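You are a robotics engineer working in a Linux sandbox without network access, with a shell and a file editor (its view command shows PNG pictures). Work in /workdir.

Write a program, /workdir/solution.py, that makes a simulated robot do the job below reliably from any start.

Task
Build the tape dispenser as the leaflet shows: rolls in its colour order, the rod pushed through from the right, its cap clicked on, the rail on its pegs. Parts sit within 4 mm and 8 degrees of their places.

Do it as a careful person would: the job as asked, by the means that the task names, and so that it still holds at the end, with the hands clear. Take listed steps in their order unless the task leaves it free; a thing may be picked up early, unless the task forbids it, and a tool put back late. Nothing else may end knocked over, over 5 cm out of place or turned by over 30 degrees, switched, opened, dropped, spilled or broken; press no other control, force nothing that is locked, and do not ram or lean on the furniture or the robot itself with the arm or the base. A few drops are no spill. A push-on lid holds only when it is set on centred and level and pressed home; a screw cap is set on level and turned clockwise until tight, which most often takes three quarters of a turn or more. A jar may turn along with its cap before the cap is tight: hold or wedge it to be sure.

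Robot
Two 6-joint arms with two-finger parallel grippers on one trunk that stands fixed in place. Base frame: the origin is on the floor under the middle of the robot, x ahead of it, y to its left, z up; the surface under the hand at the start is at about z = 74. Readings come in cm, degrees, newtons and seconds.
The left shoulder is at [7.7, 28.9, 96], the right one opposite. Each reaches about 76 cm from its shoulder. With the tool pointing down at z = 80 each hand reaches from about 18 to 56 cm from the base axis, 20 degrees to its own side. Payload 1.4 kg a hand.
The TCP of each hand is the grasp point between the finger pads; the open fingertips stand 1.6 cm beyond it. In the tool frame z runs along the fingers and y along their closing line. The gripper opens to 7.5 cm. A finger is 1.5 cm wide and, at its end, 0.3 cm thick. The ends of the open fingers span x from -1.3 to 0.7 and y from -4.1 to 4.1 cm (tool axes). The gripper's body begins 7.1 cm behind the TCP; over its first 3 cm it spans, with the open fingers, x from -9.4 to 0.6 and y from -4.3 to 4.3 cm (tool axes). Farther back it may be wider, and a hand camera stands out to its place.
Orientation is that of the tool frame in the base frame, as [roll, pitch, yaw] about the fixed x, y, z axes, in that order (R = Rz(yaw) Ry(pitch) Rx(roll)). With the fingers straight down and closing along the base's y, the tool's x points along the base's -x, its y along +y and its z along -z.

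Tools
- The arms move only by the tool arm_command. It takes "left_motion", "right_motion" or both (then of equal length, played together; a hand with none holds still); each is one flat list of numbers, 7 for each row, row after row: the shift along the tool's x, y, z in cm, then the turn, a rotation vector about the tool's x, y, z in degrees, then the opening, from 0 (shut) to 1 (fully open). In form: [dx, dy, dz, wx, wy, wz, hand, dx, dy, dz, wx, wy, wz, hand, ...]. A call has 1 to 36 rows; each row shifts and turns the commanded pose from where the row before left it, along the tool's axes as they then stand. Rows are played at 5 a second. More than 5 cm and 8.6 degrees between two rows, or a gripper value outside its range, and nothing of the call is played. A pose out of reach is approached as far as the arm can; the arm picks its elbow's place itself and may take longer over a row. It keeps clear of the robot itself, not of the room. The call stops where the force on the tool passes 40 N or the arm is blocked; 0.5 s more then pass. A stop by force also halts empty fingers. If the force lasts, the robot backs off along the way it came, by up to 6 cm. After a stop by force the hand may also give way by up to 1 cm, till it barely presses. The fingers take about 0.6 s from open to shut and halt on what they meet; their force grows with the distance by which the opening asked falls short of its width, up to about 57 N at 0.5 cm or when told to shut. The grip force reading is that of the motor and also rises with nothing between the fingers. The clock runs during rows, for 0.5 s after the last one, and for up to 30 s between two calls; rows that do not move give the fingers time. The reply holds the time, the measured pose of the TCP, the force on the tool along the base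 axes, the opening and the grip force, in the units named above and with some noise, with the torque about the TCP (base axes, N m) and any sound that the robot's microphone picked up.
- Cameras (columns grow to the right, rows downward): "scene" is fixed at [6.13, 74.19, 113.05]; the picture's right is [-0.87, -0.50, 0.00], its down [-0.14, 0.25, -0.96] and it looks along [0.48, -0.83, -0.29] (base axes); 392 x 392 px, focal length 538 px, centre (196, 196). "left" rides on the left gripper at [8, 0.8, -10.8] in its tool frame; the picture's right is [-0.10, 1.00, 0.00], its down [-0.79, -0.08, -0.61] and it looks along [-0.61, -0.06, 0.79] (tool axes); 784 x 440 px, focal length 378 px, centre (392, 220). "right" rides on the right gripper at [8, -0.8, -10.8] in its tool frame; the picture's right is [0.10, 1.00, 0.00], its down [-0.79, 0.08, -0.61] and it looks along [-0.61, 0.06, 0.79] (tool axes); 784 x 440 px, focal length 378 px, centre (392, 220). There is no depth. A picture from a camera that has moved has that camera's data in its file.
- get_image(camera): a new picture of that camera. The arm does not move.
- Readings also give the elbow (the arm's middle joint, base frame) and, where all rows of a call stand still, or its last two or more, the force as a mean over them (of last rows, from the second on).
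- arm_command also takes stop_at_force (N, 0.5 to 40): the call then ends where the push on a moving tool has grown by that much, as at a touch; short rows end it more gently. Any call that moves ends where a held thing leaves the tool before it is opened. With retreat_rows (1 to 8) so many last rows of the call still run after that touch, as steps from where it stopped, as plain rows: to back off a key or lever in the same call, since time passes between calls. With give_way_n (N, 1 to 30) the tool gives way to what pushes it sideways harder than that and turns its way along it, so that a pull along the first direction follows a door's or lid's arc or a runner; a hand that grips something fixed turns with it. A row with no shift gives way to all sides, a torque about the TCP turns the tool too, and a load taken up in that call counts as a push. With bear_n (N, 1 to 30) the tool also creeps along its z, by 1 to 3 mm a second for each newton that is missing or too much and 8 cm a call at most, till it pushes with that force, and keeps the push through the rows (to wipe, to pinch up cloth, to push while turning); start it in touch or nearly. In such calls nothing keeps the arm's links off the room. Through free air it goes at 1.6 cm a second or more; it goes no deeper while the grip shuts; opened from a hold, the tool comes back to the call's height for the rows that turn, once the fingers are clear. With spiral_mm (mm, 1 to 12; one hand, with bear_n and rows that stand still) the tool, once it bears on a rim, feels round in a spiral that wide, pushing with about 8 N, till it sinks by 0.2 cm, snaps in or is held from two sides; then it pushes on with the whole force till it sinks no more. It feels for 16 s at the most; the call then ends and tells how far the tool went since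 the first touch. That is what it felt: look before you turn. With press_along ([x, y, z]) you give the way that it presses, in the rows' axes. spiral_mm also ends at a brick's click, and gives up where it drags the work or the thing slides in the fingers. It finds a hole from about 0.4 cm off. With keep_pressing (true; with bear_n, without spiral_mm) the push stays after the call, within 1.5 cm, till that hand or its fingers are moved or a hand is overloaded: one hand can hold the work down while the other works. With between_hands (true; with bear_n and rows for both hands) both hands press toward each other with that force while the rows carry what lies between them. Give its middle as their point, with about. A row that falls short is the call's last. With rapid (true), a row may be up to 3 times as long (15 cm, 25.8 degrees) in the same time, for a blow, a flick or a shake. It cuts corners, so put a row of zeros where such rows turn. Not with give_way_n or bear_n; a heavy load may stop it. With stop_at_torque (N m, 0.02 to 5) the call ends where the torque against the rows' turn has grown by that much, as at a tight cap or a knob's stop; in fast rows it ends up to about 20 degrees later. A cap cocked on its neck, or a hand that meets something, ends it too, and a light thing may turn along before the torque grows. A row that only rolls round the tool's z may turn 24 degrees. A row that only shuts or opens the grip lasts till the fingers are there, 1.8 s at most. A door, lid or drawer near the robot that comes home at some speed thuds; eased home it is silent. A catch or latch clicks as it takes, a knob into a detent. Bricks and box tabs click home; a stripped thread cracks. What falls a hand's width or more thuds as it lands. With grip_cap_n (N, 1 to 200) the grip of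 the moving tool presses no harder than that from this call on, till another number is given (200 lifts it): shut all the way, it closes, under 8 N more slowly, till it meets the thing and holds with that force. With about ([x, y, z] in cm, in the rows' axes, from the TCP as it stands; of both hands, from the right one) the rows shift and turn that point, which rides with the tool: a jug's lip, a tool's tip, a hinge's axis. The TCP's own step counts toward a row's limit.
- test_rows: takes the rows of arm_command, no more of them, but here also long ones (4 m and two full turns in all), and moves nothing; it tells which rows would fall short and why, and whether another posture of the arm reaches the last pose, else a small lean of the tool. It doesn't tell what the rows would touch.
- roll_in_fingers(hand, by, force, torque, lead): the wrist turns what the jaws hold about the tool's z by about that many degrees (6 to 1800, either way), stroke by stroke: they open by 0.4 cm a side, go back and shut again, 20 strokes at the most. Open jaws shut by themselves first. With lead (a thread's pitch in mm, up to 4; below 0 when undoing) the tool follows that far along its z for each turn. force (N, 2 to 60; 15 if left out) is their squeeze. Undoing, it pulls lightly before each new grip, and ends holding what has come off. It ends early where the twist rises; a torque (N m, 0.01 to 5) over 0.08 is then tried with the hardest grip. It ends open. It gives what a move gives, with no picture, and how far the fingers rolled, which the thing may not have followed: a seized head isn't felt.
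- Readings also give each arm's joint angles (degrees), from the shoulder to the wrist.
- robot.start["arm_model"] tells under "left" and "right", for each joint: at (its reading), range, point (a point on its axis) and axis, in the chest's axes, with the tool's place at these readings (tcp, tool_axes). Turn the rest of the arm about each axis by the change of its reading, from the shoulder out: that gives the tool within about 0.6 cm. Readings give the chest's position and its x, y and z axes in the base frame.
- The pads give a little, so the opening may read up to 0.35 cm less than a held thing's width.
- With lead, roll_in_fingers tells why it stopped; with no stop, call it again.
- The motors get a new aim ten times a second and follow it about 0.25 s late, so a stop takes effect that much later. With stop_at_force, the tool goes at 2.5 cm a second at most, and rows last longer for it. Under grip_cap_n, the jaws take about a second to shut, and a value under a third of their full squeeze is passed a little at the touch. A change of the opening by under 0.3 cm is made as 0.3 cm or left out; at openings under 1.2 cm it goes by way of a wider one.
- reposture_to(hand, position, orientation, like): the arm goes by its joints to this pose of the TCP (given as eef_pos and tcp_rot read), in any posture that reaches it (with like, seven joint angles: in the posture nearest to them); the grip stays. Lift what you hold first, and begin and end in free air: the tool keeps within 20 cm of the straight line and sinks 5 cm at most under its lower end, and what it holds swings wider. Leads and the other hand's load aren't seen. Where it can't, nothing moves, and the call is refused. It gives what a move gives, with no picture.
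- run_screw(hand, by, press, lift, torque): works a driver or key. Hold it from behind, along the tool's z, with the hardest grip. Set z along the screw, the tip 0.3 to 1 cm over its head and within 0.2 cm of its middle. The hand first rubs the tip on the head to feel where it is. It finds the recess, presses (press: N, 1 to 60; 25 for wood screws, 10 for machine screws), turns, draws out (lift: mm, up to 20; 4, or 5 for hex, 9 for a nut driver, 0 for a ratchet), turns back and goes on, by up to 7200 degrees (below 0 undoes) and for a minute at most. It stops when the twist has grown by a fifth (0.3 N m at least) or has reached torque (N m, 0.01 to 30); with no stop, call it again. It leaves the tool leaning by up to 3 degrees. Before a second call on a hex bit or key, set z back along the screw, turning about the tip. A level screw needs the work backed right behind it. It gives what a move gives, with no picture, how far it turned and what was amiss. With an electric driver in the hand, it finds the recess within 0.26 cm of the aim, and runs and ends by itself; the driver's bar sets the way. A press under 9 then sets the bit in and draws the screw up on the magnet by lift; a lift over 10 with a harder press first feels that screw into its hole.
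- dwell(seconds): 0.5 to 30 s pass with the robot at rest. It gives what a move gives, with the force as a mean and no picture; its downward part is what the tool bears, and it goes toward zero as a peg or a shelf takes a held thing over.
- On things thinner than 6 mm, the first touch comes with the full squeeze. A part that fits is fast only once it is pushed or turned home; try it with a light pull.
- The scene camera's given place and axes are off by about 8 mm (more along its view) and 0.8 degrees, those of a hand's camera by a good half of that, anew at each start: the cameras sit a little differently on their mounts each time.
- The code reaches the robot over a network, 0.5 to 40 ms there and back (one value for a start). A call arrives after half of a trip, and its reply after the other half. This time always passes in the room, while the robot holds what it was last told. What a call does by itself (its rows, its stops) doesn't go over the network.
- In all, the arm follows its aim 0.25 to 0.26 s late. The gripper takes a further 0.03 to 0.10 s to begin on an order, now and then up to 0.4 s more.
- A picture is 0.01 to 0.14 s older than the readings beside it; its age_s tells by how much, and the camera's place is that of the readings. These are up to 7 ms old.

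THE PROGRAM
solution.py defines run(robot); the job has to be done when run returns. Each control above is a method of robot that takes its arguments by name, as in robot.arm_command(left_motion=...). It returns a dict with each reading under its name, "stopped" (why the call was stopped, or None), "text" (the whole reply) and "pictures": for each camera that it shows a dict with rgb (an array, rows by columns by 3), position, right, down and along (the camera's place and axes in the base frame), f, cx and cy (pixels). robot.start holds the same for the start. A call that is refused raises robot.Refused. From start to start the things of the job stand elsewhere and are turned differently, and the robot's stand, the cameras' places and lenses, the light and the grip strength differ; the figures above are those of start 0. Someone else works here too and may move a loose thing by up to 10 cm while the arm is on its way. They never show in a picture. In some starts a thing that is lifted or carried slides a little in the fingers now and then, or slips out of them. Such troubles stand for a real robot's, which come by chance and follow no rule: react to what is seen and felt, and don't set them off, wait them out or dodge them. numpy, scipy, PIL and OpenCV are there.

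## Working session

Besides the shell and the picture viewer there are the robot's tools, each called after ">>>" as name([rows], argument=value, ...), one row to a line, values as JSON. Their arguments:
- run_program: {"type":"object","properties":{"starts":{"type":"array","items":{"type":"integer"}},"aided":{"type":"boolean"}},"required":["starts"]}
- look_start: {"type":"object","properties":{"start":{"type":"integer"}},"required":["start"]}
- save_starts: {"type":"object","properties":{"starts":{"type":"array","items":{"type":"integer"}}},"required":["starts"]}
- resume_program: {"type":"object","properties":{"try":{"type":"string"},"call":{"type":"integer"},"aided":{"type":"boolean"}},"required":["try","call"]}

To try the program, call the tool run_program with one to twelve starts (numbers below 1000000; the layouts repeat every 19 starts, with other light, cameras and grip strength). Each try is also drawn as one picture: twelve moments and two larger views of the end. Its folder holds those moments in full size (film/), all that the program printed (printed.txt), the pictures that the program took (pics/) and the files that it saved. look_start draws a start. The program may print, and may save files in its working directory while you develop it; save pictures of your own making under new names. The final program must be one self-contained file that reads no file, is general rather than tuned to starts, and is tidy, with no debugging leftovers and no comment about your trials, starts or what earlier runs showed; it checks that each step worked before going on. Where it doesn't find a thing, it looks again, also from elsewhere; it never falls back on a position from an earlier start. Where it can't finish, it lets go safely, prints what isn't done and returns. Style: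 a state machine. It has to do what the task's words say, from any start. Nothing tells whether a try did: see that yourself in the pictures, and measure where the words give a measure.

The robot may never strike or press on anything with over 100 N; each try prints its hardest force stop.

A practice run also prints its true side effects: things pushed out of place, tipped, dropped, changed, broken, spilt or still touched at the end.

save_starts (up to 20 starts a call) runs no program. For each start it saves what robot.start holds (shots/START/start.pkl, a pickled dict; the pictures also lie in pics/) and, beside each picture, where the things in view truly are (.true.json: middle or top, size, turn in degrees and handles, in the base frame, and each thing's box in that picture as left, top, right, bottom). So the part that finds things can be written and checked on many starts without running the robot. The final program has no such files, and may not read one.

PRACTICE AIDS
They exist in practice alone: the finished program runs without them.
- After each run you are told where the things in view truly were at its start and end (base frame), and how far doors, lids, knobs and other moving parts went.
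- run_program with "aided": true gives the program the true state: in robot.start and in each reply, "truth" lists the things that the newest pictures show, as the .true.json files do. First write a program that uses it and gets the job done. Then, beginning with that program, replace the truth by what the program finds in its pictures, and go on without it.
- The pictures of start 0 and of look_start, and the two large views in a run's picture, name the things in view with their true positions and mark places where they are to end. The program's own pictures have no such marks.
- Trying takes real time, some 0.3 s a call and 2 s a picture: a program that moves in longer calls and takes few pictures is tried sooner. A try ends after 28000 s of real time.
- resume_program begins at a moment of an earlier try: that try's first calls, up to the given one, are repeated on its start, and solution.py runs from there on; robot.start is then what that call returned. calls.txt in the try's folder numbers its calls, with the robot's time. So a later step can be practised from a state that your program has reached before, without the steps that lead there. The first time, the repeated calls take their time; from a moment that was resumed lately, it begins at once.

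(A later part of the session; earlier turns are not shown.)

```bash
cd /workdir && cat src/a_head.py src/e_parts.py
```

```text
"""Builds the washi tape dispenser from its leaflet with two soft arms.

All lengths are in cm. Work is done in the frame of the blue board: origin in the middle of
its top, x away from the robot, y to the left. The board's printed grid gives the true pose
of a hand camera in every picture, and the parts are located by fitting their outlines.
"""
import collections
import itertools

import cv2
import numpy as np
from scipy.spatial import ConvexHull

EYE = np.eye(3)
X, Y, Z = EYE


np.set_printoptions(precision=2, suppress=True, linewidth=200)  #dev
LOG, KEEP, TRACE = [], [], []  #dev
def note(*a): LOG.append(" ".join("%.2f" % x if isinstance(x, float) else str(x) for x in a))  #dev
class Trouble(Exception):
    """A step did not work; the state machine looks again and decides what to do."""


# ---------------------------------------------------------------- geometry

def cross(a, b):
    return np.array([a[1] * b[2] - a[2] * b[1], a[2] * b[0] - a[0] * b[2], a[0] * b[1] - a[1] * b[0]])


def unit(v):
    return v / max(np.linalg.norm(v), 1e-12)


def turn(w):
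    """Rotation matrix of a rotation vector in radians."""
    return cv2.Rodrigues(np.asarray(w, float))[0]


def rotvec(R):
    w = np.array([R[2, 1] - R[1, 2], R[0, 2] - R[2, 0], R[1, 0] - R[0, 1]]) / 2
    s, c = np.linalg.norm(w), (np.trace(R) - 1) / 2
    if s < 1e-3 and c < 0:
        return cv2.Rodrigues(np.ascontiguousarray(R))[0].ravel()
    return w * (np.arctan2(s, c) / s if s > 1e-9 else 1.0)


def frame(R=EYE, p=(0, 0, 0)):
    T = np.eye(4)
    T[:3, :3], T[:3, 3] = R, p
    return T


def shift(x=0.0, y=0.0, z=0.0):
    return frame(p=(x, y, z))


def spin(axis, degrees):
    return frame(turn(np.asarray(axis) * np.radians(degrees)))


def flat(x, y, yaw, z=0.0):
    return shift(x, y, z) @ spin(Z, yaw)


def inverse(T):
    return frame(T[:3, :3].T, -T[:3, :3].T @ T[:3, 3])


def apply(T, points):
    return np.asarray(points, float) @ T[:3, :3].T + T[:3, 3]


def difference(A, B):
    """Shift and rotation vector, in the outer axes, that take pose A to pose B."""
    return np.concatenate([B[:3, 3] - A[:3, 3], rotvec(B[:3, :3] @ A[:3, :3].T)])


def nudge(T, d):
    return frame(turn(d[3:]) @ T[:3, :3], T[:3, 3] + d[:3])


def apart(A, B):
    """Distance in cm and angle in degrees between two poses."""
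    d = difference(A, B)
    return np.linalg.norm(d[:3]), np.degrees(np.linalg.norm(d[3:]))


def between(A, B, speed):
    """Poses on the straight way from A to B, one for each row of a move at that speed in cm/s."""
    way, (far, angle) = difference(A, B), apart(A, B)
    return [nudge(A, s * way) for s in np.linspace(0, 1, int(max(far * 5 / speed, angle / 4)) + 2)[1:]]


def yaw_of(T):
    return np.degrees(np.arctan2(-T[0, 1], T[1, 1]))


def levelled(T):
    """The pose turned about its own y axis till its x axis is level."""
    return T @ spin(Y, np.degrees(np.arctan2(T[2, 0], T[2, 2])))


def wrap(degrees, period=360.0):
    return (degrees + period / 2) % period - period / 2


def angle_about(axis, a, b):
    return np.arctan2(axis @ cross(a, b), a @ b - (a @ axis) * (b @ axis))


def square_up(M):
    u, _, v = np.linalg.svd(np.asarray(M, float))
    return u @ v


def box(x, y, z):
    return np.array(list(itertools.product(x, y, z)), float)


def ring(radius, y, count=24, centre=(0.0, 0.0)):
    """Points of a circle about an axis along y."""
    a = np.arange(count) * 2 * np.pi / count
    return np.c_[centre[0] + radius * np.cos(a), np.full(count, y), centre[1] + radius * np.sin(a)]


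def drum(radius, y0, y1, count=24):
    return np.vstack([ring(radius, y0, count), ring(radius, y1, count)])


class Solid:
    """A convex body."""

    def __init__(self, points):
        points = np.asarray(points, float)
        hull = ConvexHull(points)
        self.points = points[hull.vertices]
        self.planes = np.unique(hull.equations.round(5), axis=0)
        self.centre = self.points.mean(0)
        self.radius = np.linalg.norm(self.points - self.centre, axis=1).max()
        edges = [points[hull.simplices[i, k - 1]] - points[hull.simplices[i, k - 2]]
                 for i, row in enumerate(hull.neighbors) for k, j in enumerate(row)
                 if hull.equations[i, :3] @ hull.equations[j, :3] < 0.9999]
        directions = []
        for edge in map(unit, sorted(edges, key=lambda e: -e @ e)):
            if len(directions) < 6 and all(abs(edge @ d) < 0.999 for d in directions):
                directions.append(edge)
        self.directions = np.array(directions)

    def gap(self, other, pose):
        """Lower bound of the distance to another body at a pose in this one's frame; negative in overlap."""
        R = pose[:3, :3]
        crossed = np.cross(self.directions[:, None], other.directions @ R.T).reshape(-1, 3)
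        lengths = np.linalg.norm(crossed, axis=1)
        points = apply(pose, other.points)
        axes = np.vstack([self.planes[:, :3], other.planes[:, :3] @ R.T, unit(points.mean(0) - self.centre),
                          crossed[lengths > 0.05] / lengths[lengths > 0.05, None]])
        mine, theirs = self.points @ axes.T, points @ axes.T
        return max((theirs.min(0) - mine.max(0)).max(), (mine.min(0) - theirs.max(0)).max())

    def blocks(self, eye, points, margin):
        """Which of the sight lines from the eye to the points pass through the body."""
        height = self.planes[:, :3] @ eye + self.planes[:, 3] - margin
        rate = (points - eye) @ self.planes[:, :3].T
        t = -height / np.where(np.abs(rate) < 1e-9, 1e-9, rate)
        enter = np.where(rate < 0, t, 0).max(1)
        leave = np.where(rate >= 0, t, 1).min(1)
        return enter < leave


def clearance(these, those, enough=3.0):
    """The least distance between two lists of (solid, pose), or `enough` if it is more."""
    if not these or not those:
        return enough
    a, b = (np.array([[*apply(T, s.centre), s.radius] for s, T in group]) for group in (these, those))
    bounds = np.linalg.norm(a[:, None, :3] - b[:, :3], axis=2) - a[:, None, 3] - b[:, 3]
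    least = enough
    for i, j in zip(*np.unravel_index(np.argsort(bounds, axis=None), bounds.shape)):
        if bounds[i, j] >= least:
            break
        relative = inverse(these[i][1]) @ those[j][1]
        for one, other, T in ((these[i][0], those[j][0], relative), (those[j][0], these[i][0], inverse(relative))):
            if (one.planes @ np.r_[apply(T, other.centre), 1]).max() - other.radius >= least:
                break
        else:
            least = min(least, these[i][0].gap(those[j][0], relative))
    return least


# ---------------------------------------------------------------- the hand and the parts

OPEN = 7.5
FINGER_BACK = [(0.57, 0.3, 1.45), (0.57, 0.36, 0.92), (0.57, 0.6, -0.18), (0.57, 0.73, -0.88), (0.57, 0.95, -1.58),
               (0.57, 1.4, -2.58), (0.57, 1.8, -3.58), (0.57, 2.2, -4.58), (0.57, 2.42, -5.08)]
FINGER_BLADE = [(-0.68, 0.03, 1.5), (-1.08, 0.05, 1.12), (-1.53, 0.06, 0.59), (-2.18, 0.08, -0.03),
                (-2.73, 0.11, -0.73), (-3.38, 0.15, -1.38), (-4.08, 0.2, -2.23)]
FINGER = [[(x, y, z) for z, far, thick in levels for x, y in ((0.6, 0), (0.6, thick), (far, 0), (far, 0.3))]
          for levels in ([(1.6, -0.55, 0.3), (-1.2, -3.3, 0.8)], [(-1.2, -3.3, 0.8), (-5.2, -7.0, 2.5), (-7.1, -9.4, 2.6)])]
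FINGER_SOLIDS = {side: [Solid(np.array(points) * [1, side, 1]) for points in FINGER] for side in (1, -1)}
PALM = Solid(box((-9.4, 0.65), (-5.6, 5.6), (-10.5, -6.5)))
WRIST = Solid(apply(shift(x=-4.4) @ spin(X, 90), drum(3.8, -22, -10, 8)))
FOREARM = Solid(box((-26, 4), (-4, 4), (-5, 5)))
CAMERA = Solid(np.vstack([box((7.0, 10.2), (-2, 2), (-13.4, -10)), box((-2,), (-1, 1), (-13.4, -11.5))]))


def finger_solids(tool, width):
    return [(solid, tool @ shift(y=side * width / 2)) for side in (1, -1) for solid in FINGER_SOLIDS[side]]


def hand_solids(tool, width):
    return finger_solids(tool, width) + [(PALM, tool), (WRIST, tool), (CAMERA, tool)]


def finger_outline(width):
    borders = []
    for side in (1, -1):
        back, blade = (np.array(path) * [1, side, 1] + side * width / 2 * Y for path in (FINGER_BACK, FINGER_BLADE))
        borders += [(back[::-side], X), (blade[::side], -side * Y)]
    return Shape("dark", [PALM.points - 9 * Z], borders=borders, spacing=0.15)


def rectangle(x, y, z):
    return closed(np.array([(-x, -y, z), (x, -y, z), (x, y, z), (-x, y, z)], float))


def bores(radius, half, sides=(1, -1)):
    return [(closed(ring(radius, side * half)[::side]), side * Y) for side in sides]


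# Every part's frame has y along the rod and z up, as the part sits in the finished dispenser.
DECK, PITCH, AXIS_X, AXIS_Z, PEG_X, PEG_Y = 2.6, 3.42, 1.2, 5.12, -3.6, 7.5
TOP, ROLL_Z = AXIS_Z + 3.7, 5.02
SLOTS = PITCH * (2.5 - np.arange(6))
CRADLES = PITCH * (2 - np.arange(5))
ROD_SEAT, CAP_SEAT, RAIL_SEAT = shift(AXIS_X, -0.3, AXIS_Z), shift(AXIS_X, 9.95, AXIS_Z), shift(PEG_X, 0, DECK + 1.3)

# How far a part can be from where it is expected, along (cm) and about (degrees) its own axes.
LEAN, HINGE = (0.12, 0.04, 0.1, 4, 0.5, 0.5), (0, 0, -3.1)   # a divider in its slot, and the point it leans about
THREADED = (0.1, 0.4, 0.15, 0.4, 0, 0.4)                     # the rod in the holes
CAPPED = (0.1, 0.5, 0.15, 4, 0, 2)                           # the cap on the rod
CARRIED = (0.3, 0.3, 0.3, 1.5, 0, 1.5)                       # the rod in the other hand
SEATED = (0.1, 0.15, 0.08, 0.7, 1, 0.5)                      # any part that is in its place


def base_shape():
    wings = [[(AXIS_X + side * x, y + d, DECK + z) for x, z in ((0.9, 0), (2.25, 1.25), (2.47, 1.0), (1.5, 0))
              for d in (-1.25, 1.25)] for y in CRADLES for side in (1, -1)]
    pegs = [box((PEG_X - 0.3, PEG_X + 0.3), (y - 0.3, y + 0.3), (DECK, 4.1)) for y in (PEG_Y, -PEG_Y)]
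    borders = [(rectangle(4.8, 10.0, DECK - 0.02), Z), ([(-1.75, -8.7, DECK), (-1.75, 8.7, DECK)], Z)]
    borders += [([(AXIS_X - 0.8 * side, y + 0.35 * side, DECK), (AXIS_X + 0.8 * side, y + 0.35 * side, DECK)], Z)
                for y in SLOTS for side in (1, -1)]
    return Shape("white", [box((-4.8, 4.8), (-10, 10), (0, DECK))] + wings + pegs, borders=borders)


def divider_shape():
    corner = 1.4 * np.array([(np.cos(a), np.sin(a)) for a in np.radians(np.arange(0, 91, 18))]) + (1.4, 2.3)
    body = [(side * x, y, z) for x, z in [*corner, (2.8, -3.7)] for side in (1, -1) for y in (-0.25, 0.25)]
    return Shape("wood", [body], outlined=[0], borders=bores(0.6, 0.25), spacing=0.15)


def roll_shape(colour):
    return Shape(colour, [drum(2.2, -1.25, 1.25, 32)], outlined=[0], borders=bores(1.67, 1.25), spacing=0.2)


BASE, DIVIDER = base_shape(), divider_shape()
CAP = Shape("red", [np.vstack([drum(1.2, -1.1, 0.95), ring(1.05, 1.1)])], outlined=[0], borders=bores(0.5, 1.1, [-1, -1]), spacing=0.1)
RAIL = Shape("wood", [box((-0.7, 0.7), (-9, 9), (-1.3, 1.3)), box((-0.15, 0.15), (-8.8, 8.8), (1.3, 1.7))], outlined=[0])
ROD = Shape(("red", "steel"), [np.vstack([ring(1.05, -10.7), drum(1.2, -10.55, -8.52)]),
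                               np.vstack([drum(0.5, -8.52, 10.1), ring(0.25, 10.7)])],
            outlined=[0, 1], spacing=0.2)
ROLL_COLOURS = ("pink", "yellow", "green", "blue", "purple")

# The ways in which each part can rest: its pose over the mat, the turns to try, and the error of such a guess.
HALF_TURN, FULL_TURN = np.arange(0, 180, 5), np.arange(0, 360, 5)
BASE_RESTS = [(shift(), HALF_TURN, (0.7, 0.7, 0, 0, 0, 4))]
DIVIDER_RESTS = [(shift(z=3.7), (0,), (0.8, 0.4, 0.03, 0.5, 0, 2)),
                 (shift(z=3.7), HALF_TURN[::3], (0.5, 0.4, 0.05, 5, 0, 6)),
                 (shift(z=0.25) @ spin(X, 90), FULL_TURN[::3], (0.4, 0.01, 0.4, 0.2, 8, 0.2)),
                 (shift(z=1.0) @ spin(X, 90), FULL_TURN[::3], (0.4, 0.4, 0.4, 6, 8, 6)),
                 (shift(z=4.0) @ spin(X, 90), FULL_TURN[::3], (0.4, 0.4, 0.4, 8, 8, 8)),
                 (shift(z=5.7), HALF_TURN[::3], (0.5, 0.5, 0.5, 12, 3, 6))]
ROLL_RESTS = [(shift(z=2.4), (0,), (0.8, 0.4, 0.08, 0, 0, 3)),
              (shift(z=2.25), HALF_TURN[::3], (0.5, 0.4, 0.1, 0, 0, 9)),
              (shift(z=1.25) @ spin(X, 90), (0,), (0.4, 0.05, 0.4, 1, 0, 1)),
              (shift(z=2.2) @ spin(X, 90), (0,), (0.4, 0.5, 0.4, 15, 0, 15)),
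              (shift(z=10.1) @ spin(X, 90), (0,), (0.4, 0.3, 0.4, 8, 0, 8))]
CAP_RESTS = [(shift(z=1.3), FULL_TURN[:18:3], (0.4, 0.4, 0.1, 0, 0, 12)),
             (shift(z=1.1) @ spin(X, 90), (0,), (0.4, 0.03, 0.4, 0, 0, 0))]
ROD_RESTS = [(shift(z=1.4), FULL_TURN, (0.5, 0.7, 0.02, 0.1, 0, 3)),
             (shift(z=0.87) @ spin(X, -2.1), FULL_TURN, (0.5, 0.7, 0.1, 1, 0, 3))]
RAIL_RESTS = [(shift(z=1.3), HALF_TURN, (0.5, 0.7, 0, 0, 0, 3)),
              (shift(z=0.7) @ spin(Y, 90), FULL_TURN, (0, 0.7, 0.5, 3, 0, 0))]


class Part:
    """A part and what is known of it: its pose on the board and, once built in, its seat on the base.

    Twins are the turns that leave it the same; guises those that leave its outline the same.
    `laid` tells in which of its rests it is put on the bare mat.
    """

    def __init__(self, name, shape, rests, twins=(), guises=(), rack=None, laid=0):
        self.name, self.shape, self.rests, self.laid = name, shape, rests, rests[laid]
        self.rack = rack and box((-rack[0], rack[0]), (-rack[1], rack[1]), (0, rack[2]))
        self.twins, self.guises = [shift(), *twins], [shift(), *guises]
        self.pose, self.spread, self.seat, self.place, self.round = None, None, None, None, False

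    def alike(self):
        """The poses that it may as well be said to have."""
        if self.round and abs(self.pose[2, 1]) > 0.7:
            return [self.pose @ spin(Y, angle) for angle in range(0, 360, 30)]
        return [(levelled(self.pose) if self.round else self.pose) @ twin for twin in self.twins]
```

```bash
cd /workdir && cat src/j_job.py
```

```text
# ---------------------------------------------------------------- the job

# Stations of the left hand, mirrored for the right: distance from the robot, place along the board, yaw and pitch.
SURVEY = ((26, 26, 0, -5), (32, 42, -90, -5), (33, 18, -90, 0), (25, 8, -15, 0))
SEARCH = ((22, 14, -40, -20), (36, 8, 0, -10), (36, 24, -30, -10), (24, 36, 20, -15))
ROD_SHOWN = shift(0, -21, 2) @ ROD_SEAT
SITE_YAW = -5   # spares the right wrist while it holds the rod far out


class Job(Hands):
    """One method for each state."""

    def __init__(self, robot):
        super().__init__(robot)
        self.robot, self.start, self.order = robot, robot.start, None
        self.based = self.homed = self.clicked = self.checked = False
        self.drag, self.faults = 0.0, []
        self.head_grasp = Grasp(0, self.right, pinch((0, -10, -0.4), 0, 90, 40, -12), 2.4, 4.0)
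        self.cap_grasp = Grasp(0, self.left, pinch((0, 0.3, -0.4), 0, -90, 45), 2.4, 4.0)

    def get_bearings(self):
        """Ties both hand cameras to the board."""
        for arm in self.arms:
            arm.find_mount(View(self.start["pictures"][arm.hand]))
        self.lookouts = []
        for arm in self.arms:
            for x, y, yaw, pitch in ((26, 26, 0, -5), (27, 34, 0, -5), (27, 18, 10, 0), (32, 38, 0, 0), (30, 42, -20, 0)):
                pose = shift(x, y * arm.side, 99) @ tool_axes(yaw * arm.side, pitch)
                arm.swing(arm.kin.inverse(pose), opening=0 if arm.mount is not None else OPEN)
                view = self.look(arm)
                if view.fixed:
                    self.lookouts.append(view)
                    break
            else:
                raise Trouble("the %s camera does not find the board" % arm.hand)
        return "survey"

    def roaming(self):
        """The arms that hold nothing that is built in."""
        return [arm for arm in self.arms if not arm.load or arm.load.seat is None]

    def survey(self):
        """Looks over the whole board with the free hands and finds every part."""
        views, self.lookouts = self.lookouts, []
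        for arm in self.roaming():
            self.park(arm)
        for stations in (SURVEY[bool(views):], SEARCH):
            for arm in self.roaming():
                for x, y, yaw, pitch in stations:
                    pose = shift(self.spot(x, 0)[0, 3], y * arm.side, 20 + 4 * bool(arm.load)) @ tool_axes(yaw * arm.side, pitch)
                    self.travel(arm, self.nearest(arm, pose), None if arm.load else 0)
                    views += [view for view in [self.look(arm)] if view.fixed]
                self.park(arm)
            self.find_parts(views)
            if not self.lost():
                break
        else:
            raise Trouble("the %s is not to be seen" % self.lost()[0].name)
        self.racks = self.racks or [(Solid(part.rack), flat(*part.pose[:2, 3], yaw_of(part.pose)))
                                    for part in self.parts if part.rack is not None]

    def read_leaflet(self):
        """Reads the colour order from the leaflet behind the board."""
        for arm, y, distance in ((self.right, -14, 30), (self.right, -20, 26), (self.left, -6, 30), (self.left, 10, 34)):
            self.watch(arm, (24, y, 6), 0, 35, distance, shift())
            self.order = leaflet_order(self.look(arm))
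            self.park(arm)
            if self.order:
                return
        raise Trouble("the leaflet cannot be read")

    def find_parts(self, views):
        """Checks that the loose parts are where they were, and searches for those that are not."""
        for part in self.parts:
            loose = part.seat is None or part is self.cap and not self.clicked
            if loose and part.pose is not None and all(arm.load is not part for arm in self.arms):
                try:
                    self.relocate(part, views)
                except Trouble:
                    part.pose = part.seat = None
                    self.set_base(self.base.pose)
        self.search(views)

    def site_cost(self, pose):
        """How ill a place suits the work on the base."""
        x, y, _ = apply(inverse(self.left.cal.robot), pose[:3, 3])
        block = BASE.at(pose)[:1]
        room = clearance(block, self.bodies([self.base, self.rail]), 2.5)
        blocked = clearance(block, RAIL.at(self.rail.pose)) < 2.5
        return ((x - 32) / 4) ** 2 + ((y - 2.5) / 2.5) ** 2 + ((yaw_of(pose) - SITE_YAW) / 3) ** 2 + (2.5 - room) ** 3 + 1.5 * blocked

    def place_base(self):
        """Brings the base square before the robot with its pegs in front; tells whether it is there."""
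        sites = [self.spot(x, y, SITE_YAW) for x in range(28, 40) for y in range(0, 9)]
        costs = [self.site_cost(site) for site in sites]
        site = sites[np.argmin(costs)]
        good = self.site_cost(self.base.pose) < min(costs) + 1.2
        block = BASE.at(self.base.pose if good else site)[:1]
        note("site", site[:3, 3], min(costs), self.site_cost(self.base.pose))  #dev
        if clearance(block, RAIL.at(self.rail.pose)) < (1.8 if good else 2.5):
            spots = self.free_spots(self.rail, range(22, 46, 2), range(-30, 40, 4), (0, 180), 3.5)
            goals = [(0.03 * sum(apart(pose, self.rail.pose) * np.array([1, 0.1])) + 0.1 * max(pose[0, 3] - site[0, 3], 0), pose)
                     for pose in spots if clearance(block, RAIL.at(pose), 4) >= 3.5]
            self.convey(self.rail, self.handles(self.rail), sorted(goals, key=first)[:30], 30)
        elif not good:
            self.convey(self.base, self.handles(self.base), [(0, site)], 200)
        else:
            self.based = True

    def set_divider(self):
        slot = min(y for y in SLOTS if not any(d.seat is not None and abs(d.seat[1, 3] - y) < 1 for d in self.dividers))
        part = min((d for d in self.dividers if d.seat is None), key=lambda d: d.pose[1, 3])
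        seat = shift(AXIS_X, slot, AXIS_Z)
        over = shift(z=3.1) @ seat
        grasps = [Grasp(abs(pitch - 20) / 30, self.left, pinch((0, 0, 0.5), 0, -90, pitch), 5.6, 7.0) for pitch in (5, 20)]
        grasps += [Grasp(9, self.left, pinch((0, 0.2, 1), 0, -90, 52), 5.6, 7.2)]   # for one that lies flat
        grasp = self.choose(part, grasps, [self.base.pose @ seat])
        arm = grasp.arm
        self.take(part, grasp, 30, 2.5)
        self.travel(arm, arm.joints(self.base.pose @ shift(z=0.5) @ over @ grasp.tool))
        self.poise(arm, lambda: self.base.pose @ over, box((-2.8, 2.8), (0,), (-3.7, 0)), (0.1, 0.08, 0.3))
        self.guide(arm, [shift(z=-0.15) @ seat], 2.5)
        self.let_go(arm, 5)
        self.check_seat(part, seat, [self.look(arm)], LEAN, HINGE)

    def set_roll(self):
        part, y = next((roll, y) for colour, y in zip(self.order[::-1], CRADLES[::-1]) for roll in self.rolls
                       if roll.name.startswith(colour) and roll.seat is None)

        def cornered(aside, height, tilt):
            return shift(AXIS_X, y + aside, TOP + height) @ spin(X, tilt) @ shift(0, 1.25, 2.2)

        over, low = cornered(-0.45, 0.7, 20), cornered(-1.25, -3.3, 0)
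        grasps = [Grasp(abs(pitch - 8) / 30, self.right, pinch((0, 0, 1.35), 0, 0, pitch), 2.5, 4.2) for pitch in (-5, 8, 20, 35)]
        grasp = self.choose(part, grasps, [self.base.pose @ over, self.base.pose @ low])
        arm = grasp.arm
        self.take(part, grasp, 15, 2.5)
        self.travel(arm, arm.joints(self.base.pose @ shift(z=0.7) @ over @ grasp.tool))
        for push in (2.1, 2.4, 2.7):
            self.poise(arm, lambda: self.base.pose @ over, np.array([(0, -1.25, -2.2)]), (0.25, 0.15, 0.25))
            if self.guide(arm, [cornered(-0.45, -0.55, 20), cornered(0.2 - push, -0.55, 20), cornered(-push, -0.55, 0),
                                cornered(-push, -1.3, 0)], 2.5)[2] < 0.6 and self.guide(arm, [cornered(-1.25, -2, 0), low], 2.5)[2] < 0.6:
                break
            arm.line(shift(z=TOP + 3.5 - (arm.pose @ arm.hold)[2, 3]) @ arm.pose)
        else:
            raise Trouble("the %s does not go between its dividers" % part.name)
        self.let_go(arm, 3)
        self.check_seat(part, shift(AXIS_X, y, ROLL_Z), [self.look(arm)], (0.2, 0.25, 0.3, 2, 0, 2))

    def row(self):
        """The built-in dividers from right to left."""
        return sorted(self.dividers, key=lambda part: part.place[1, 3])

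    def take_rod(self):
        """The left hand holds the rod while the right changes from a grasp that reaches it to one that threads it."""
        if self.left.load is not self.rod:
            grasps = [Grasp((20 - pitch + roll) / 40, self.right, pinch((0, -9.8, -0.5), 0, 90, pitch, roll), 2.4, 4.0)
                      for pitch in (0, 10, 20) for roll in (0, 10)]
            grasp = self.choose(self.rod, grasps, [self.base.pose @ ROD_SHOWN])
            self.take(self.rod, grasp, 200, 3)
            self.travel(self.right, self.right.joints(self.base.pose @ ROD_SHOWN @ grasp.tool))
            self.sight_load(self.right, [self.look(self.right)])
            self.rod.spread = CARRIED
            self.seize(self.rod, Grasp(0, self.left, pinch((0, 7.5, -0.9), 0, -90, 25), 1.0, 3.5), 200)
        if self.right.load:
            self.let_go(self.right, 3)
        self.seize(self.rod, self.head_grasp, 200)
        self.let_go(self.left, 3)

    def aim_rod(self):
        """Lines the rod up with the holes and feels its tip into the first."""
        arm, before = self.right, shift(y=-20.6) @ ROD_SEAT
        self.travel(arm, arm.joints(self.base.pose @ shift(0, -1, 0.5) @ before @ inverse(arm.hold)))
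        self.watch(self.left, (AXIS_X, -10, AXIS_Z), -10, 20, 22)
        self.poise(arm, lambda: self.base.pose @ shift(x=self.row()[0].seat[0, 3] - AXIS_X) @ before,
                   np.array([(0, 10.7, 0), (0, -9.7, 0)]), np.array([(0.12, 0.4, 0.12), (0.3, 0.4, 0.3)]), 1.5 * Y, self.left)
        tru(self, "poised")  #dev
        self.steady(self.row()[0])
        press = self.drive_rod(-18.5, self.row()[0], 4)
        if press.short > 0.5:
            self.guide(arm, [before], 3)
            raise Trouble("the rod misses the first hole")
        self.rod.seat, self.rod.place, self.rod.spread = inverse(self.base.pose) @ self.rod.pose, ROD_SEAT, THREADED

    def steady(self, part):
        """Pinches a built-in divider by its top, which stands it upright."""
        arm = self.left
        grasp, rise = Grasp(0, arm, pinch((0, 0, 2.5), 0, 0, 10), 0.5, 3.0), shift(z=2.8)
        if arm.load is not part:
            if arm.load:
                self.let_go(arm, 2.8)
            self.travel(arm, arm.joints(rise @ self.base.pose @ part.place @ grasp.tool), grasp.opening)
            self.track_base([self.look(arm)])
            self.close_on(part, grasp, self.base.pose @ part.place @ grasp.tool, rise, 200)
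            tru(self, "steady")  #dev

    def bear(self, arm, seat, sign=1):
        """A push, or pull, along the rod by the hand that holds its head or its cap."""
        middle = apply(arm.hold, (0, -9.7 if arm.load is self.rod else 0, 0))
        return Push(arm, self.base.pose @ seat @ inverse(arm.hold), middle, -sign * arm.side * self.base.pose[:3, 1])

    def sight_hands(self):
        """Looks where the base and the held parts have got to."""
        self.track_base([self.look(arm, free=not arm.load) for arm in self.arms])
        for arm in self.arms:
            if arm.load:
                self.check_grip(arm)
        tru(self, "relaxed")  #dev
        note("rod at", difference(self.base.pose @ ROD_SEAT, self.rod.pose) * [1, 1, 1, 57, 57, 57])  #dev

    def drive_rod(self, depth, divider, most, known=0.0):
        """Moves the rod to so far beyond its seat while the left hand bears down on a divider, and so on the base."""
        self.steady(divider)
        sign = np.sign(depth - self.rod_depth())
        down = self.base.pose[:3, :3] @ unit(np.array([0, -0.3 * sign, -1]))
        press = Press(self.bear(self.right, shift(z=-0.05) @ ROD_SEAT, sign), Weight(self.left, self.left.pose, self.left.hold[:3, 3], down), 4)
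        press.close(sign * depth, 1.5, most, known)
        self.sight_hands()
        return press

    def rod_depth(self):
        return (inverse(self.base.pose @ ROD_SEAT) @ self.rod.pose)[1, 3]

    def holes_passed(self):
        return int((SLOTS < ROD_SEAT[1, 3] + self.rod_depth() + 9.8).sum())

    def push_rod(self):
        """Pushes the rod through one more hole. It sits tight, and would lever a loose divider out of its slot."""
        self.hold_end(self.rod)
        passed, row = self.holes_passed(), self.row()
        depth, most = SLOTS[-1 - passed] + 1.7 - 10.7 - ROD_SEAT[1, 3], self.drag + 6 if passed else 26
        for divider in (row[max(passed - 1, 0)], row[passed]):
            press = self.drive_rod(depth, divider, most, self.drag)
            if self.holes_passed() > passed:
                self.drag = self.drag if passed else press.force
                return
            if passed:
                self.drive_rod(depth - 2.8, divider, most)
        raise Trouble("the rod does not go through a hole")

    def home_rod(self):
        """Pushes the rod a little too far, since drawing it back rights the divider that it has dragged over."""
        self.hold_end(self.rod)
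        for extra in (2, 5):
            self.drive_rod(0.55, self.row()[4], self.drag + extra, self.drag)
            if self.rod_depth() > -0.15:
                break
        else:
            raise Trouble("the rod does not go home")
        for _ in range(2):
            if self.rod_depth() > 0.12:
                self.right.line(shift(*-(0.1 + self.rod_depth()) * self.base.pose[:3, 1]) @ self.right.pose, free=False)
                self.sight_hands()
        self.let_go(self.right, 3)
        self.let_go(self.left, 3)
        self.homed = True

    def headroom(self, arm, seat):
        """How far short of its seat the load must stop for the fingers to stay off the outer dividers."""
        outer = [body for y in SLOTS[[0, -1]] for body in DIVIDER.at(shift(AXIS_X, y, AXIS_Z))]
        return next(short for short in np.arange(0, 8, 0.1) if short > 7.8 or clearance(
            finger_solids(shift(y=arm.side * short) @ seat @ inverse(arm.hold), arm.width), outer, 0.1) >= 0.1)

    def hold_end(self, part):
        """Takes the built-in rod by its head, or its cap, with the hand leaning away from the dividers."""
        grasp = self.head_grasp if part is self.rod else self.cap_grasp
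        arm = grasp.arm
        if arm.load is part and self.headroom(arm, part.place) < 0.45:
            return
        if arm.load:
            self.let_go(arm, 3)
        self.seize(part, grasp, 200 if part is self.rod else 50)

    def rod_end(self):
        """The pose of the cap when it is home on the rod, as the rod lies in the last hole."""
        x, _, z = self.row()[-1].seat[:3, 3]
        return shift(x, CAP_SEAT[1, 3] + self.rod_depth(), z)

    def set_cap(self):
        """Slides the cap onto the rod's tip."""
        grasps = [Grasp(abs(36 - pitch) / 20, self.left, pinch((0, 0.35, pitch / 100 - 0.5), 0, -90, pitch), 2.4, 4.0)
                  for pitch in (32, 36)]
        grasp = self.choose(self.cap, grasps, [self.base.pose @ CAP_SEAT])
        arm, before = grasp.arm, shift(y=2.4)
        self.hold_end(self.rod)
        self.take(self.cap, grasp, 50, 3)
        self.travel(arm, arm.joints(self.base.pose @ shift(0, 2.5, 0.5) @ before @ self.rod_end() @ grasp.tool))
        self.poise(arm, lambda: self.base.pose @ before @ self.rod_end(), np.array([(0, -1.1, 0)]), (0.08, 0.3, 0.08), -1.5 * Y)
        tru(self, "poised")  #dev
        if self.press_cap(-max(self.headroom(arm, CAP_SEAT) - 0.5 - self.rod_depth(), 0.2), 10).short > 0.7:
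            self.guide(arm, [before @ self.rod_end()], 3)
            raise Trouble("the cap does not slide onto the rod")
        self.cap.seat, self.cap.place, self.cap.spread = inverse(self.base.pose) @ self.cap.pose, CAP_SEAT, CAPPED

    def press_cap(self, depth, most):
        press = Press(self.bear(self.left, self.rod_end()), self.bear(self.right, shift(y=self.rod_depth()) @ ROD_SEAT))
        press.close(depth, 1.4, most)
        self.clicked = press.snapped
        self.sight_hands()
        return press

    def click_cap(self):
        """Presses cap and head toward each other till the cap is heard to click."""
        self.hold_end(self.rod)
        self.hold_end(self.cap)
        self.press_cap(1.5, 32)
        if not self.clicked:
            raise Trouble("the cap does not click")

    def set_rail(self):
        """Lowers the rail onto its pegs, watched from the side by the other hand."""
        grasps = [Grasp(pitch / 30, arm, pinch((0, -y * arm.side, 0.55), 0, -90 * arm.side, pitch), 1.4, 3.0)
                  for arm in self.arms for pitch, y in ((5, 0.5), (15, 1.25))]
        grasp = self.choose(self.rail, grasps, [self.base.pose @ RAIL_SEAT])
        arm, watcher, over = grasp.arm, self.other(grasp.arm), shift(z=1.9) @ RAIL_SEAT
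        self.take(self.rail, grasp, 40, 2.5)
        self.travel(arm, arm.joints(self.base.pose @ shift(-1.5, 0, 1) @ over @ grasp.tool))
        self.watch(watcher, (PEG_X, PEG_Y * watcher.side, 4), -55 * watcher.side, 35, 25)
        self.poise(arm, lambda: self.base.pose @ over, box((0,), (-PEG_Y, PEG_Y), (-1.3,)), (0.08, 0.08, 0.25), watcher=watcher)
        tru(self, "poised")  #dev
        self.guide(arm, [shift(z=0.2) @ RAIL_SEAT], 2)
        tru(self, "down")  #dev
        push = Push(arm, self.base.pose @ RAIL_SEAT @ inverse(arm.hold), arm.hold[:3, 3], -Z)
        for most in (4, 10, 18):
            Press(push).close(0.5, 2, most)
            if push.depth > -0.35:
                break
        else:
            self.guide(arm, [over], 3)
            raise Trouble("the rail does not go onto its pegs")
        self.let_go(arm, 4, 2.0)
        self.check_seat(self.rail, RAIL_SEAT, [self.look(arm), self.look(watcher)], SEATED)
        self.checked = False

    def inspect(self):
        """Stands leaning dividers upright, which centres the rolls too, and measures all that is built in."""
        for arm in self.arms:
            if arm.load:
                self.let_go(arm, 4)
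        self.park(self.right)
        untouched = list(self.dividers)
        while True:
            self.watch(self.left, (AXIS_X, 0, AXIS_Z), 0, 5, 24)
            view = self.look(self.left)
            self.track_base([view])
            tru(self, "inspect")  #dev
            leaning = [part for part in self.row() if part in untouched and apart(part.seat, part.place)[1] > 2.5]
            if not leaning:
                break
            self.steady(leaning[0])
            self.let_go(self.left, 2.8)
            untouched.remove(leaning[0])
        self.park(self.left)
        self.faults = []
        for part in self.parts:
            if part.seat is not None:
                fit = self.fit(part, part.pose, SEATED, [view])
                far, angle = apart(self.base.pose @ part.place, fit.pose)
                note("final", part.name, difference(self.base.pose @ part.place, fit.pose) * [1, 1, 1, 57, 57, 57], fit.support, fit.count)  #dev
                if fit.support < 0.5 or far > 0.4 or angle > 8:
                    self.faults.append("the %s is not seen to sit in its place" % part.name)
        self.checked = True

    def lift_clear(self, arm):
        if self.height(arm, arm.q) < 10:
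            arm.line(shift(z=10.5 - self.height(arm, arm.q)) @ arm.pose)

    def recover(self):
        """Frees the hands of what is lost or built in, but for a rod that needs support, and lifts them clear."""
        for arm in self.arms:
            if arm.load and not self.holds(arm):
                if arm.load.seat is None and self.other(arm).load is not arm.load:
                    arm.load.pose = None
                arm.load = None
                arm.grip(arm.grasp.opening)
        for arm in self.arms:
            if arm.load and arm.load.seat is not None and (arm.load is not self.rod or self.homed):
                self.let_go(arm, 4)
        if self.left.load and self.left.load is self.right.load:
            self.let_go(self.left, 4)
        for arm in self.roaming():
            self.lift_clear(arm)
        return "survey"

    def give_up(self):
        """Sets down what the hands still carry, and lifts them clear."""
        for arm in self.arms:
            try:
                if arm.load and arm.load.seat is None:
                    self.put_down(arm)
            except (Trouble, self.robot.Refused) as trouble:
                print("put_down: %s" % trouble)
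            try:
                if arm.load:
                    self.let_go(arm, 4)
                self.lift_clear(arm)
            except (Trouble, self.robot.Refused) as trouble:
                print("lift_clear: %s" % trouble)

    def next_state(self):
        if not self.order:
            return "read_leaflet"
        if not self.based:
            return "place_base"
        for state, parts in (("set_divider", self.dividers), ("set_roll", self.rolls)):
            if any(part.seat is None for part in parts):
                return state
        if self.rod.seat is None:
            ready = self.right.load is self.rod and self.right.grasp is self.head_grasp and not self.left.load
            return "aim_rod" if ready else "take_rod"
        if not self.homed:
            return "push_rod" if self.holes_passed() < 5 else "home_rod"
        if self.cap.seat is None:
            return "set_cap"
        if not self.clicked:
            return "click_cap"
        if not self.checked:
            return "inspect"
        return "set_rail" if self.rail.seat is None else None

    def undone(self):
        steps = ["the %s is not built in" % part.name for part in self.parts[1:] if part.seat is None]
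        steps += ["the rod is not home"] * (not self.homed) + ["the cap is not clicked on"] * (not self.clicked)
        return list(dict.fromkeys(steps + self.faults))

    def run(self, state="get_bearings"):
        """Goes from state to state till all is done, or till one stage has taken too many tries."""
        tries = collections.Counter()
        while state:
            checkpoint(self, state)  #dev
            stage = sum(part.seat is not None for part in self.parts)
            tries[stage] += 1
            if tries[stage] > 25 or tries[stage, "troubles"] > 4:
                self.give_up()
                break
            try:
                state = getattr(self, state)() or self.next_state()
            except (Trouble, self.robot.Refused) as trouble:
                note("TROUBLE", state, trouble)  #dev
                print("%s: %s" % (state, trouble))
                tries[stage, "troubles"] += 1
                state = "recover" if state != "get_bearings" else state
        print("Not done: %s." % "; ".join(self.undone()) if self.undone() else "The dispenser is built.")


def run(robot):
    Job(robot).run()
```

```bash
cd /workdir && cat src/h_scene.py src/g_find.py
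```

```text
# ---------------------------------------------------------------- the scene

LEAFLET = Solid([(x + 0.25 * z, y, z) for x in (19.5, 32) for y in (-32, 30) for z in (-1, 29)])
BESIDE = [Solid(box((-17, 32), (side * 47, side * 75), (-1, 6))) for side in (1, -1)]
TRUNK = [Solid(box((-20, 13), (-45, 45), (60, 89))), Solid(box((-20, 10), (-45, 45), (89, 105)))]


def lowest(bodies):
    return min(apply(T, solid.points)[:, 2].min() for solid, T in bodies)


def highest(bodies):
    return max(apply(T, solid.points)[:, 2].max() for solid, T in bodies)


class Scene:
    """Both arms and what is known of the things round them."""

    def __init__(self, robot):
        self.left, self.right = self.arms = Arm(robot, "left"), Arm(robot, "right")
        self.racks = []
        self.base = Part("base", BASE, BASE_RESTS, guises=[spin(Z, 180)])
        rolled = [spin(Z, yaw) @ spin(Y, angle) for angle in (0, 15, 30) for yaw in (0, 180)][1:]
        self.rolls = [Part(colour + " roll", roll_shape(colour), ROLL_RESTS, rolled, rack=(2.4, 2.8, 1.3), laid=1)
                      for colour in ROLL_COLOURS]
        self.rod = Part("rod", ROD, ROD_RESTS, rack=(1.0, 8.0, 1.4), laid=1)
        self.cap = Part("cap", CAP, CAP_RESTS, guises=[spin(Z, a) for a in (90, 180, 270)], rack=(1.3, 1.3, 0.7))
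        self.dividers = [Part("divider", DIVIDER, DIVIDER_RESTS, [spin(Z, 180)], rack=(3.2, 0.9, 1.1), laid=2) for _ in SLOTS]
        self.rail = Part("rail", RAIL, RAIL_RESTS, [spin(Z, 180)])
        for part in (*self.rolls, self.rod, self.cap):
            part.round = True
        self.parts = [self.base, *self.rolls, self.rod, self.cap, *self.dividers, self.rail]

    def other(self, arm):
        return self.right if arm is self.left else self.left

    def bodies(self, without=(), racks=True):
        """The solids of all parts whose place is known, and of the racks."""
        return [body for part in self.parts if part.pose is not None and part not in without
                for body in part.shape.at(part.pose)] + self.racks * racks

    def room(self, arm, q, width=None, load=None, alone=False, enough=2.0):
        """The clearance of an arm in a posture, with its load or with a given (part, hold)."""
        part, hold = load or (arm.load, arm.hold)
        *hand, forearm = arm.solids(q, width)
        hand += part.shape.at(arm.cal.pose(q, arm.slack) @ hold) if part else []
        fixed = [(solid, np.eye(4)) for solid in (LEAFLET, *BESIDE)]
        least = clearance(hand + [forearm], self.bodies([part]) + fixed, min(lowest(hand), enough))
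        if not alone:
            least = clearance(hand + [forearm], self.other(arm).solids(), least + 2) - 2
        return clearance(hand, [(solid, arm.cal.robot) for solid in TRUNK], least + 1.5) - 1.5

    def height(self, arm, q):
        """How far the fingers or their load are over the mat."""
        tool = arm.cal.pose(q, arm.slack)
        return lowest(finger_solids(tool, arm.width) + (arm.load.shape.at(tool @ arm.hold) if arm.load else []))

    def passable(self, arm, route, width, margin):
        """Whether the swings from posture to posture keep clear, and high except near their two ends."""
        ends = [(arm.kin.forward(q)[:3, 3], self.room(arm, q, width), self.height(arm, q)) for q in (route[0], route[-1])]
        for a, b in zip(route, route[1:]):
            far, angle = apart(arm.kin.forward(a), arm.kin.forward(b))
            for s in np.linspace(0, 1, int(far / 1.5 + angle / 6) + 3)[1:]:
                q, need, high = a + s * (b - a), margin, 9.5
                for tip, room, height in ends:
                    away = arm.kin.forward(q)[:3, 3] - tip
                    need = min(need, room - 0.25 + 0.15 * np.linalg.norm(away))
                    high = min(high, height - 2.5 + np.linalg.norm(away[:2]))
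                if self.height(arm, q) < high or self.room(arm, q, width, enough=need + 0.1) < need:
                    return False
        return True

    def nearest(self, arm, pose):
        """A posture in free air at this pose, or as near to it as the arm reaches."""
        easy = apply(arm.cal.robot, (31, 26 * arm.side, 93))
        for s in np.linspace(0, 1, 11):
            q = arm.joints(frame(pose[:3, :3], pose[:3, 3] + s * (easy - pose[:3, 3])))
            if q is not None and self.room(arm, q) > 1.5:
                return q
        return None

    def travel(self, arm, goal, opening=None):
        """Swings an arm to a posture, over whatever is in the way."""
        if goal is None:
            raise Trouble("a pose is out of reach")
        width = max(arm.width, opening or 0)
        here, there = arm.pose, arm.cal.pose(goal, arm.slack)
        routes, detours = [[]], []
        for height in (10.5, 14, 18):
            up, over = (self.nearest(arm, shift(z=max(height - self.height(arm, q), 0)) @ T)
                        for q, T in ((arm.q, here), (goal, there)))
            routes += [[up], [over], [up, over]]
            if up is not None and over is not None:
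                halfway = shift(z=7) @ arm.cal.pose((up + over) / 2, arm.slack)
                detours += [[up, self.nearest(arm, pose), over] for pose in (halfway, self.parked(arm))]
        for margin, route in itertools.product((1.5, 0.8), routes + detours):
            if all(q is not None for q in route) and self.passable(arm, [arm.q, *route, goal], width, margin):
                stopped = arm.swing(*route, goal, opening=opening)
                if stopped:
                    raise Trouble("the %s arm was stopped on its way: %s" % (arm.hand, stopped))
                return
        raise Trouble("the %s arm has no clear way" % arm.hand)

    def parked(self, arm):
        return arm.cal.robot @ shift(27, 36 * arm.side, 96) @ tool_axes(-30 * arm.side)

    def park(self, arm):
        q = self.nearest(arm, self.parked(arm))
        if q is None or np.abs(q - arm.q).max() > 5:
            self.travel(arm, q)

    def watch(self, arm, target, yaw, pitch, distance, origin=None):
        """Brings a camera to where it has a point of the base, or of another frame, in the clear part of its picture."""
        origin = self.base.pose if origin is None else origin
        axes = (origin @ tool_axes(yaw, pitch))[:3, :3]
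        eye = apply(origin, target) - distance * axes @ arm.mount[:3, :3] @ unit(np.array([0, -0.3, 1]))
        self.travel(arm, self.nearest(arm, frame(axes, eye - axes @ arm.mount[:3, 3])), None if arm.load else 0)

    def spot(self, x, y, yaw=0.0):
        """A pose on the mat, given by its place before the robot."""
        return flat(*apply(self.left.cal.robot, (x, y, 0))[:2], yaw)

    def look(self, arm, free=True):
        view = arm.look(free)
        view.fingers += self.other(arm).solids()
        KEEP.append(dict(jpg=cv2.imencode('.png', view.raw.astype(np.uint8))[1], f=view.f, pose=view.pose, fixed=view.fixed, tool=view.tool, width=arm.width, hand=arm.hand, parts=[p.pose for p in self.parts]))  #dev
        note('look', len(KEEP) - 1, arm.hand, view.fixed, arm.cal.rest[:3], arm.reply['time'])  #dev
        return view

    def fit(self, part, expected, spread, views, pivot=(0, 0, 0)):
        spread = np.array(spread) * [1, 1, 1, 1, not part.round, 1]
        riders = [rider for rider in self.parts if rider.seat is not None and part is self.base]
        others = self.bodies([part, *riders]) + [body for rider in riders for body in rider.shape.at(expected @ rider.seat)]
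        return Fit(part.shape, expected, spread, views, others, pivot)

    def book(self, part, pose):
        part.pose = pose
        if part.seat is not None:
            part.seat = inverse(self.base.pose) @ pose

    def set_base(self, pose):
        self.base.pose = pose
        for part in self.parts:
            if part.seat is not None:
                part.pose = None if pose is None else pose @ part.seat

    def best_guise(self, part, guess, spread, views):
        return max((self.fit(part, guess @ guise, spread, views) for guise in part.guises),
                   key=lambda fit: (fit.support - 0.6) * fit.count if fit.support > 0.6 else fit.support - 0.6)

    def lost(self):
        return [part for part in self.parts if part.pose is None and part.seat is None]

    def search(self, views):
        """Finds in these pictures the parts whose place is not known; each find explains what it hides."""
        fresh = []
        for threshold in (0.75, 0.62, 0.55, 0.5):
            for shape in dict.fromkeys(part.shape for part in self.lost()):
                fresh += self.search_shape(shape, views, threshold)
                self.set_base(self.base.pose)
        for part in fresh:
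            part.pose = self.fit(part, part.pose, np.array(part.spread) / 2, views).pose
        self.set_base(self.base.pose)

    def search_shape(self, shape, views, threshold):
        missing = [part for part in self.lost() if part.shape is shape]
        found, finds, part = [], [], missing[0]
        for unusual, (rest, yaws, spread) in enumerate(part.rests):
            for guess in candidates(views, shape, rest, yaws, (2 if unusual else 3) * len(missing) + 1, self.bodies(racks=False)):
                fit = self.best_guise(part, guess, spread, views)
                found += [(fit.support - 0.08 * bool(unusual), fit.pose, spread)] * (fit.count > 50)
        for support, pose, spread in sorted(found, key=lambda item: -item[0]):
            others = self.bodies([self.base] * int(pose[2, 3] > DECK + 1.2), racks=False)
            if missing and support > threshold and clearance(shape.at(pose), others, 0) > -0.25:
                finds.append(missing.pop())
                finds[-1].pose, finds[-1].spread = pose, spread
                note("found", part.name, pose[:3, 3], round(yaw_of(pose), 1), support, threshold)  #dev
        return finds


# ---------------------------------------------------------------- finding things

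CELL = 0.5
PRINTED_HUES = {"pink": 67, "yellow": 329, "green": 266, "blue": 183, "purple": 106}


def occupancy(views, points, colour):
    """For each point: it has that colour in the pictures that see it, and none shows the mat behind it."""
    total, count, empty = np.zeros((3, len(points)), np.float32)
    for view in views:
        uv = view.project(points)
        seen = sample(view.clear(), uv) * ((points - view.pose[:3, 3]) @ view.pose[:3, 2] > 3)
        total += seen * sample(view.map(colour), uv)
        empty = np.maximum(empty, seen * sample(view.map("mat"), uv))
        count += seen
    return total / np.maximum(count, 1) * (1 - empty)


def template(shape, rest):
    """Weighted probes (point, colour, weight) inside and round a shape that lies in a resting pose."""
    probes = []
    for solid, colour in zip(shape.solids, shape.colours):
        points = apply(rest, solid.points)
        low, high = points.min(0), points.max(0)
        xs, ys, zs = (np.linspace(a, b, 2 * int(np.clip((b - a) / 0.7, 1, max(2, min((b - a) / 1.5, 7)))) + 1)[1::2] for a, b in zip(low, high))
        inside = box(xs, ys, zs)
        inside[:, :2] += (inside[:, :2] - (low + high)[:2] / 2) * 0.1
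        zs = zs[len(zs) // 2:]
        around = np.vstack([box((low[0] - 1, high[0] + 1), ys, zs), box(xs, (low[1] - 1, high[1] + 1), zs)])
        probes += [(p, colour, 1 / len(inside)) for p in inside] + [(p, colour, -0.8 / len(around)) for p in around]
    return probes


def candidates(views, shape, rest, yaws, count, taken):
    """The likeliest poses of a shape that rests somewhere on the board, best first."""
    xs, ys = (np.arange(-half + CELL, half, CELL) for half in BOARD)
    plane, layers, pad = box(xs, ys, (0,)), {}, 30
    probes = template(shape, rest)
    for point, colour, _ in probes:
        key = colour, round(point[2] / CELL)
        if key not in layers:
            layers[key] = np.pad(occupancy(views, plane + key[1] * CELL * Z, colour).reshape(len(xs), len(ys)), pad)
    scores = np.zeros((len(yaws), len(xs), len(ys)), np.float32)
    for score, yaw in zip(scores, yaws):
        cells = np.rint(apply(spin(Z, yaw), [p for p, _, _ in probes]) / CELL).astype(int)
        for (i, j, k), (_, colour, weight) in zip(cells + [pad, pad, 0], probes):
            score += weight / len(shape.colours) * layers[colour, k][i:i + len(xs), j:j + len(ys)]
    best, found = scores.max(0), []
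    for points in (apply(pose, solid.points) for solid, pose in taken):
        if points[:, 2].max() > rest[2, 3] + 0.2:
            cv2.fillConvexPoly(best, cv2.convexHull(np.rint((points[:, 1::-1] - (ys[0], xs[0])) / CELL).astype(np.int32)), 0)
    while len(found) < count and best.max() > 0.15:
        i, j = np.unravel_index(best.argmax(), best.shape)
        found.append(flat(xs[i], ys[j], yaws[scores[:, i, j].argmax()]) @ rest)
        best[max(i - 3, 0):i + 4, max(j - 3, 0):j + 4] = 0
    return found


def leaflet_order(view):
    """The rolls' colours, left to right, as the leaflet's plan shows them between the rod's red ends; None if unclear."""
    red = cv2.morphologyEx((view.map("red") * view.clear() > 0.5).astype(np.uint8), cv2.MORPH_OPEN, square(3))
    _, _, stats, centres = cv2.connectedComponentsWithStats(red)
    shades, readings = np.dstack([view.warm, view.tint]), []
    for left, right in itertools.permutations(centres[1:][np.argsort(-stats[1:, 4])[:20]] + 0.5, 2):
        along = right - left
        across, middles = along[::-1] * [1, -1], (left + right) / 2 - CRADLES[:, None] / 19.9 * along
        rightward = view.pose[:3, :2] @ along
        if -rightward[1] < max(50, 0.8 * np.linalg.norm(along)):
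            continue
        paper = np.median(sample(shades, np.vstack([middles + k * across for k in (-0.4, -0.3, 0.3, 0.4)])), axis=0)
        warm, tint = (np.mean([sample(shades, middles + k * across) for k in (-0.05, 0, 0.05)], axis=0) - paper).T
        if np.hypot(warm, tint).min() > 0.15:
            hues = np.degrees(np.arctan2(tint, warm))
            readings += [(np.abs(wrap(hues - [PRINTED_HUES[colour] for colour in order])).max(), order)
                         for order in itertools.permutations(ROLL_COLOURS)]
    error, order = min(readings, default=(180, None))
    note("leaflet", error, order)  #dev
    return order if error < 25 else None
```

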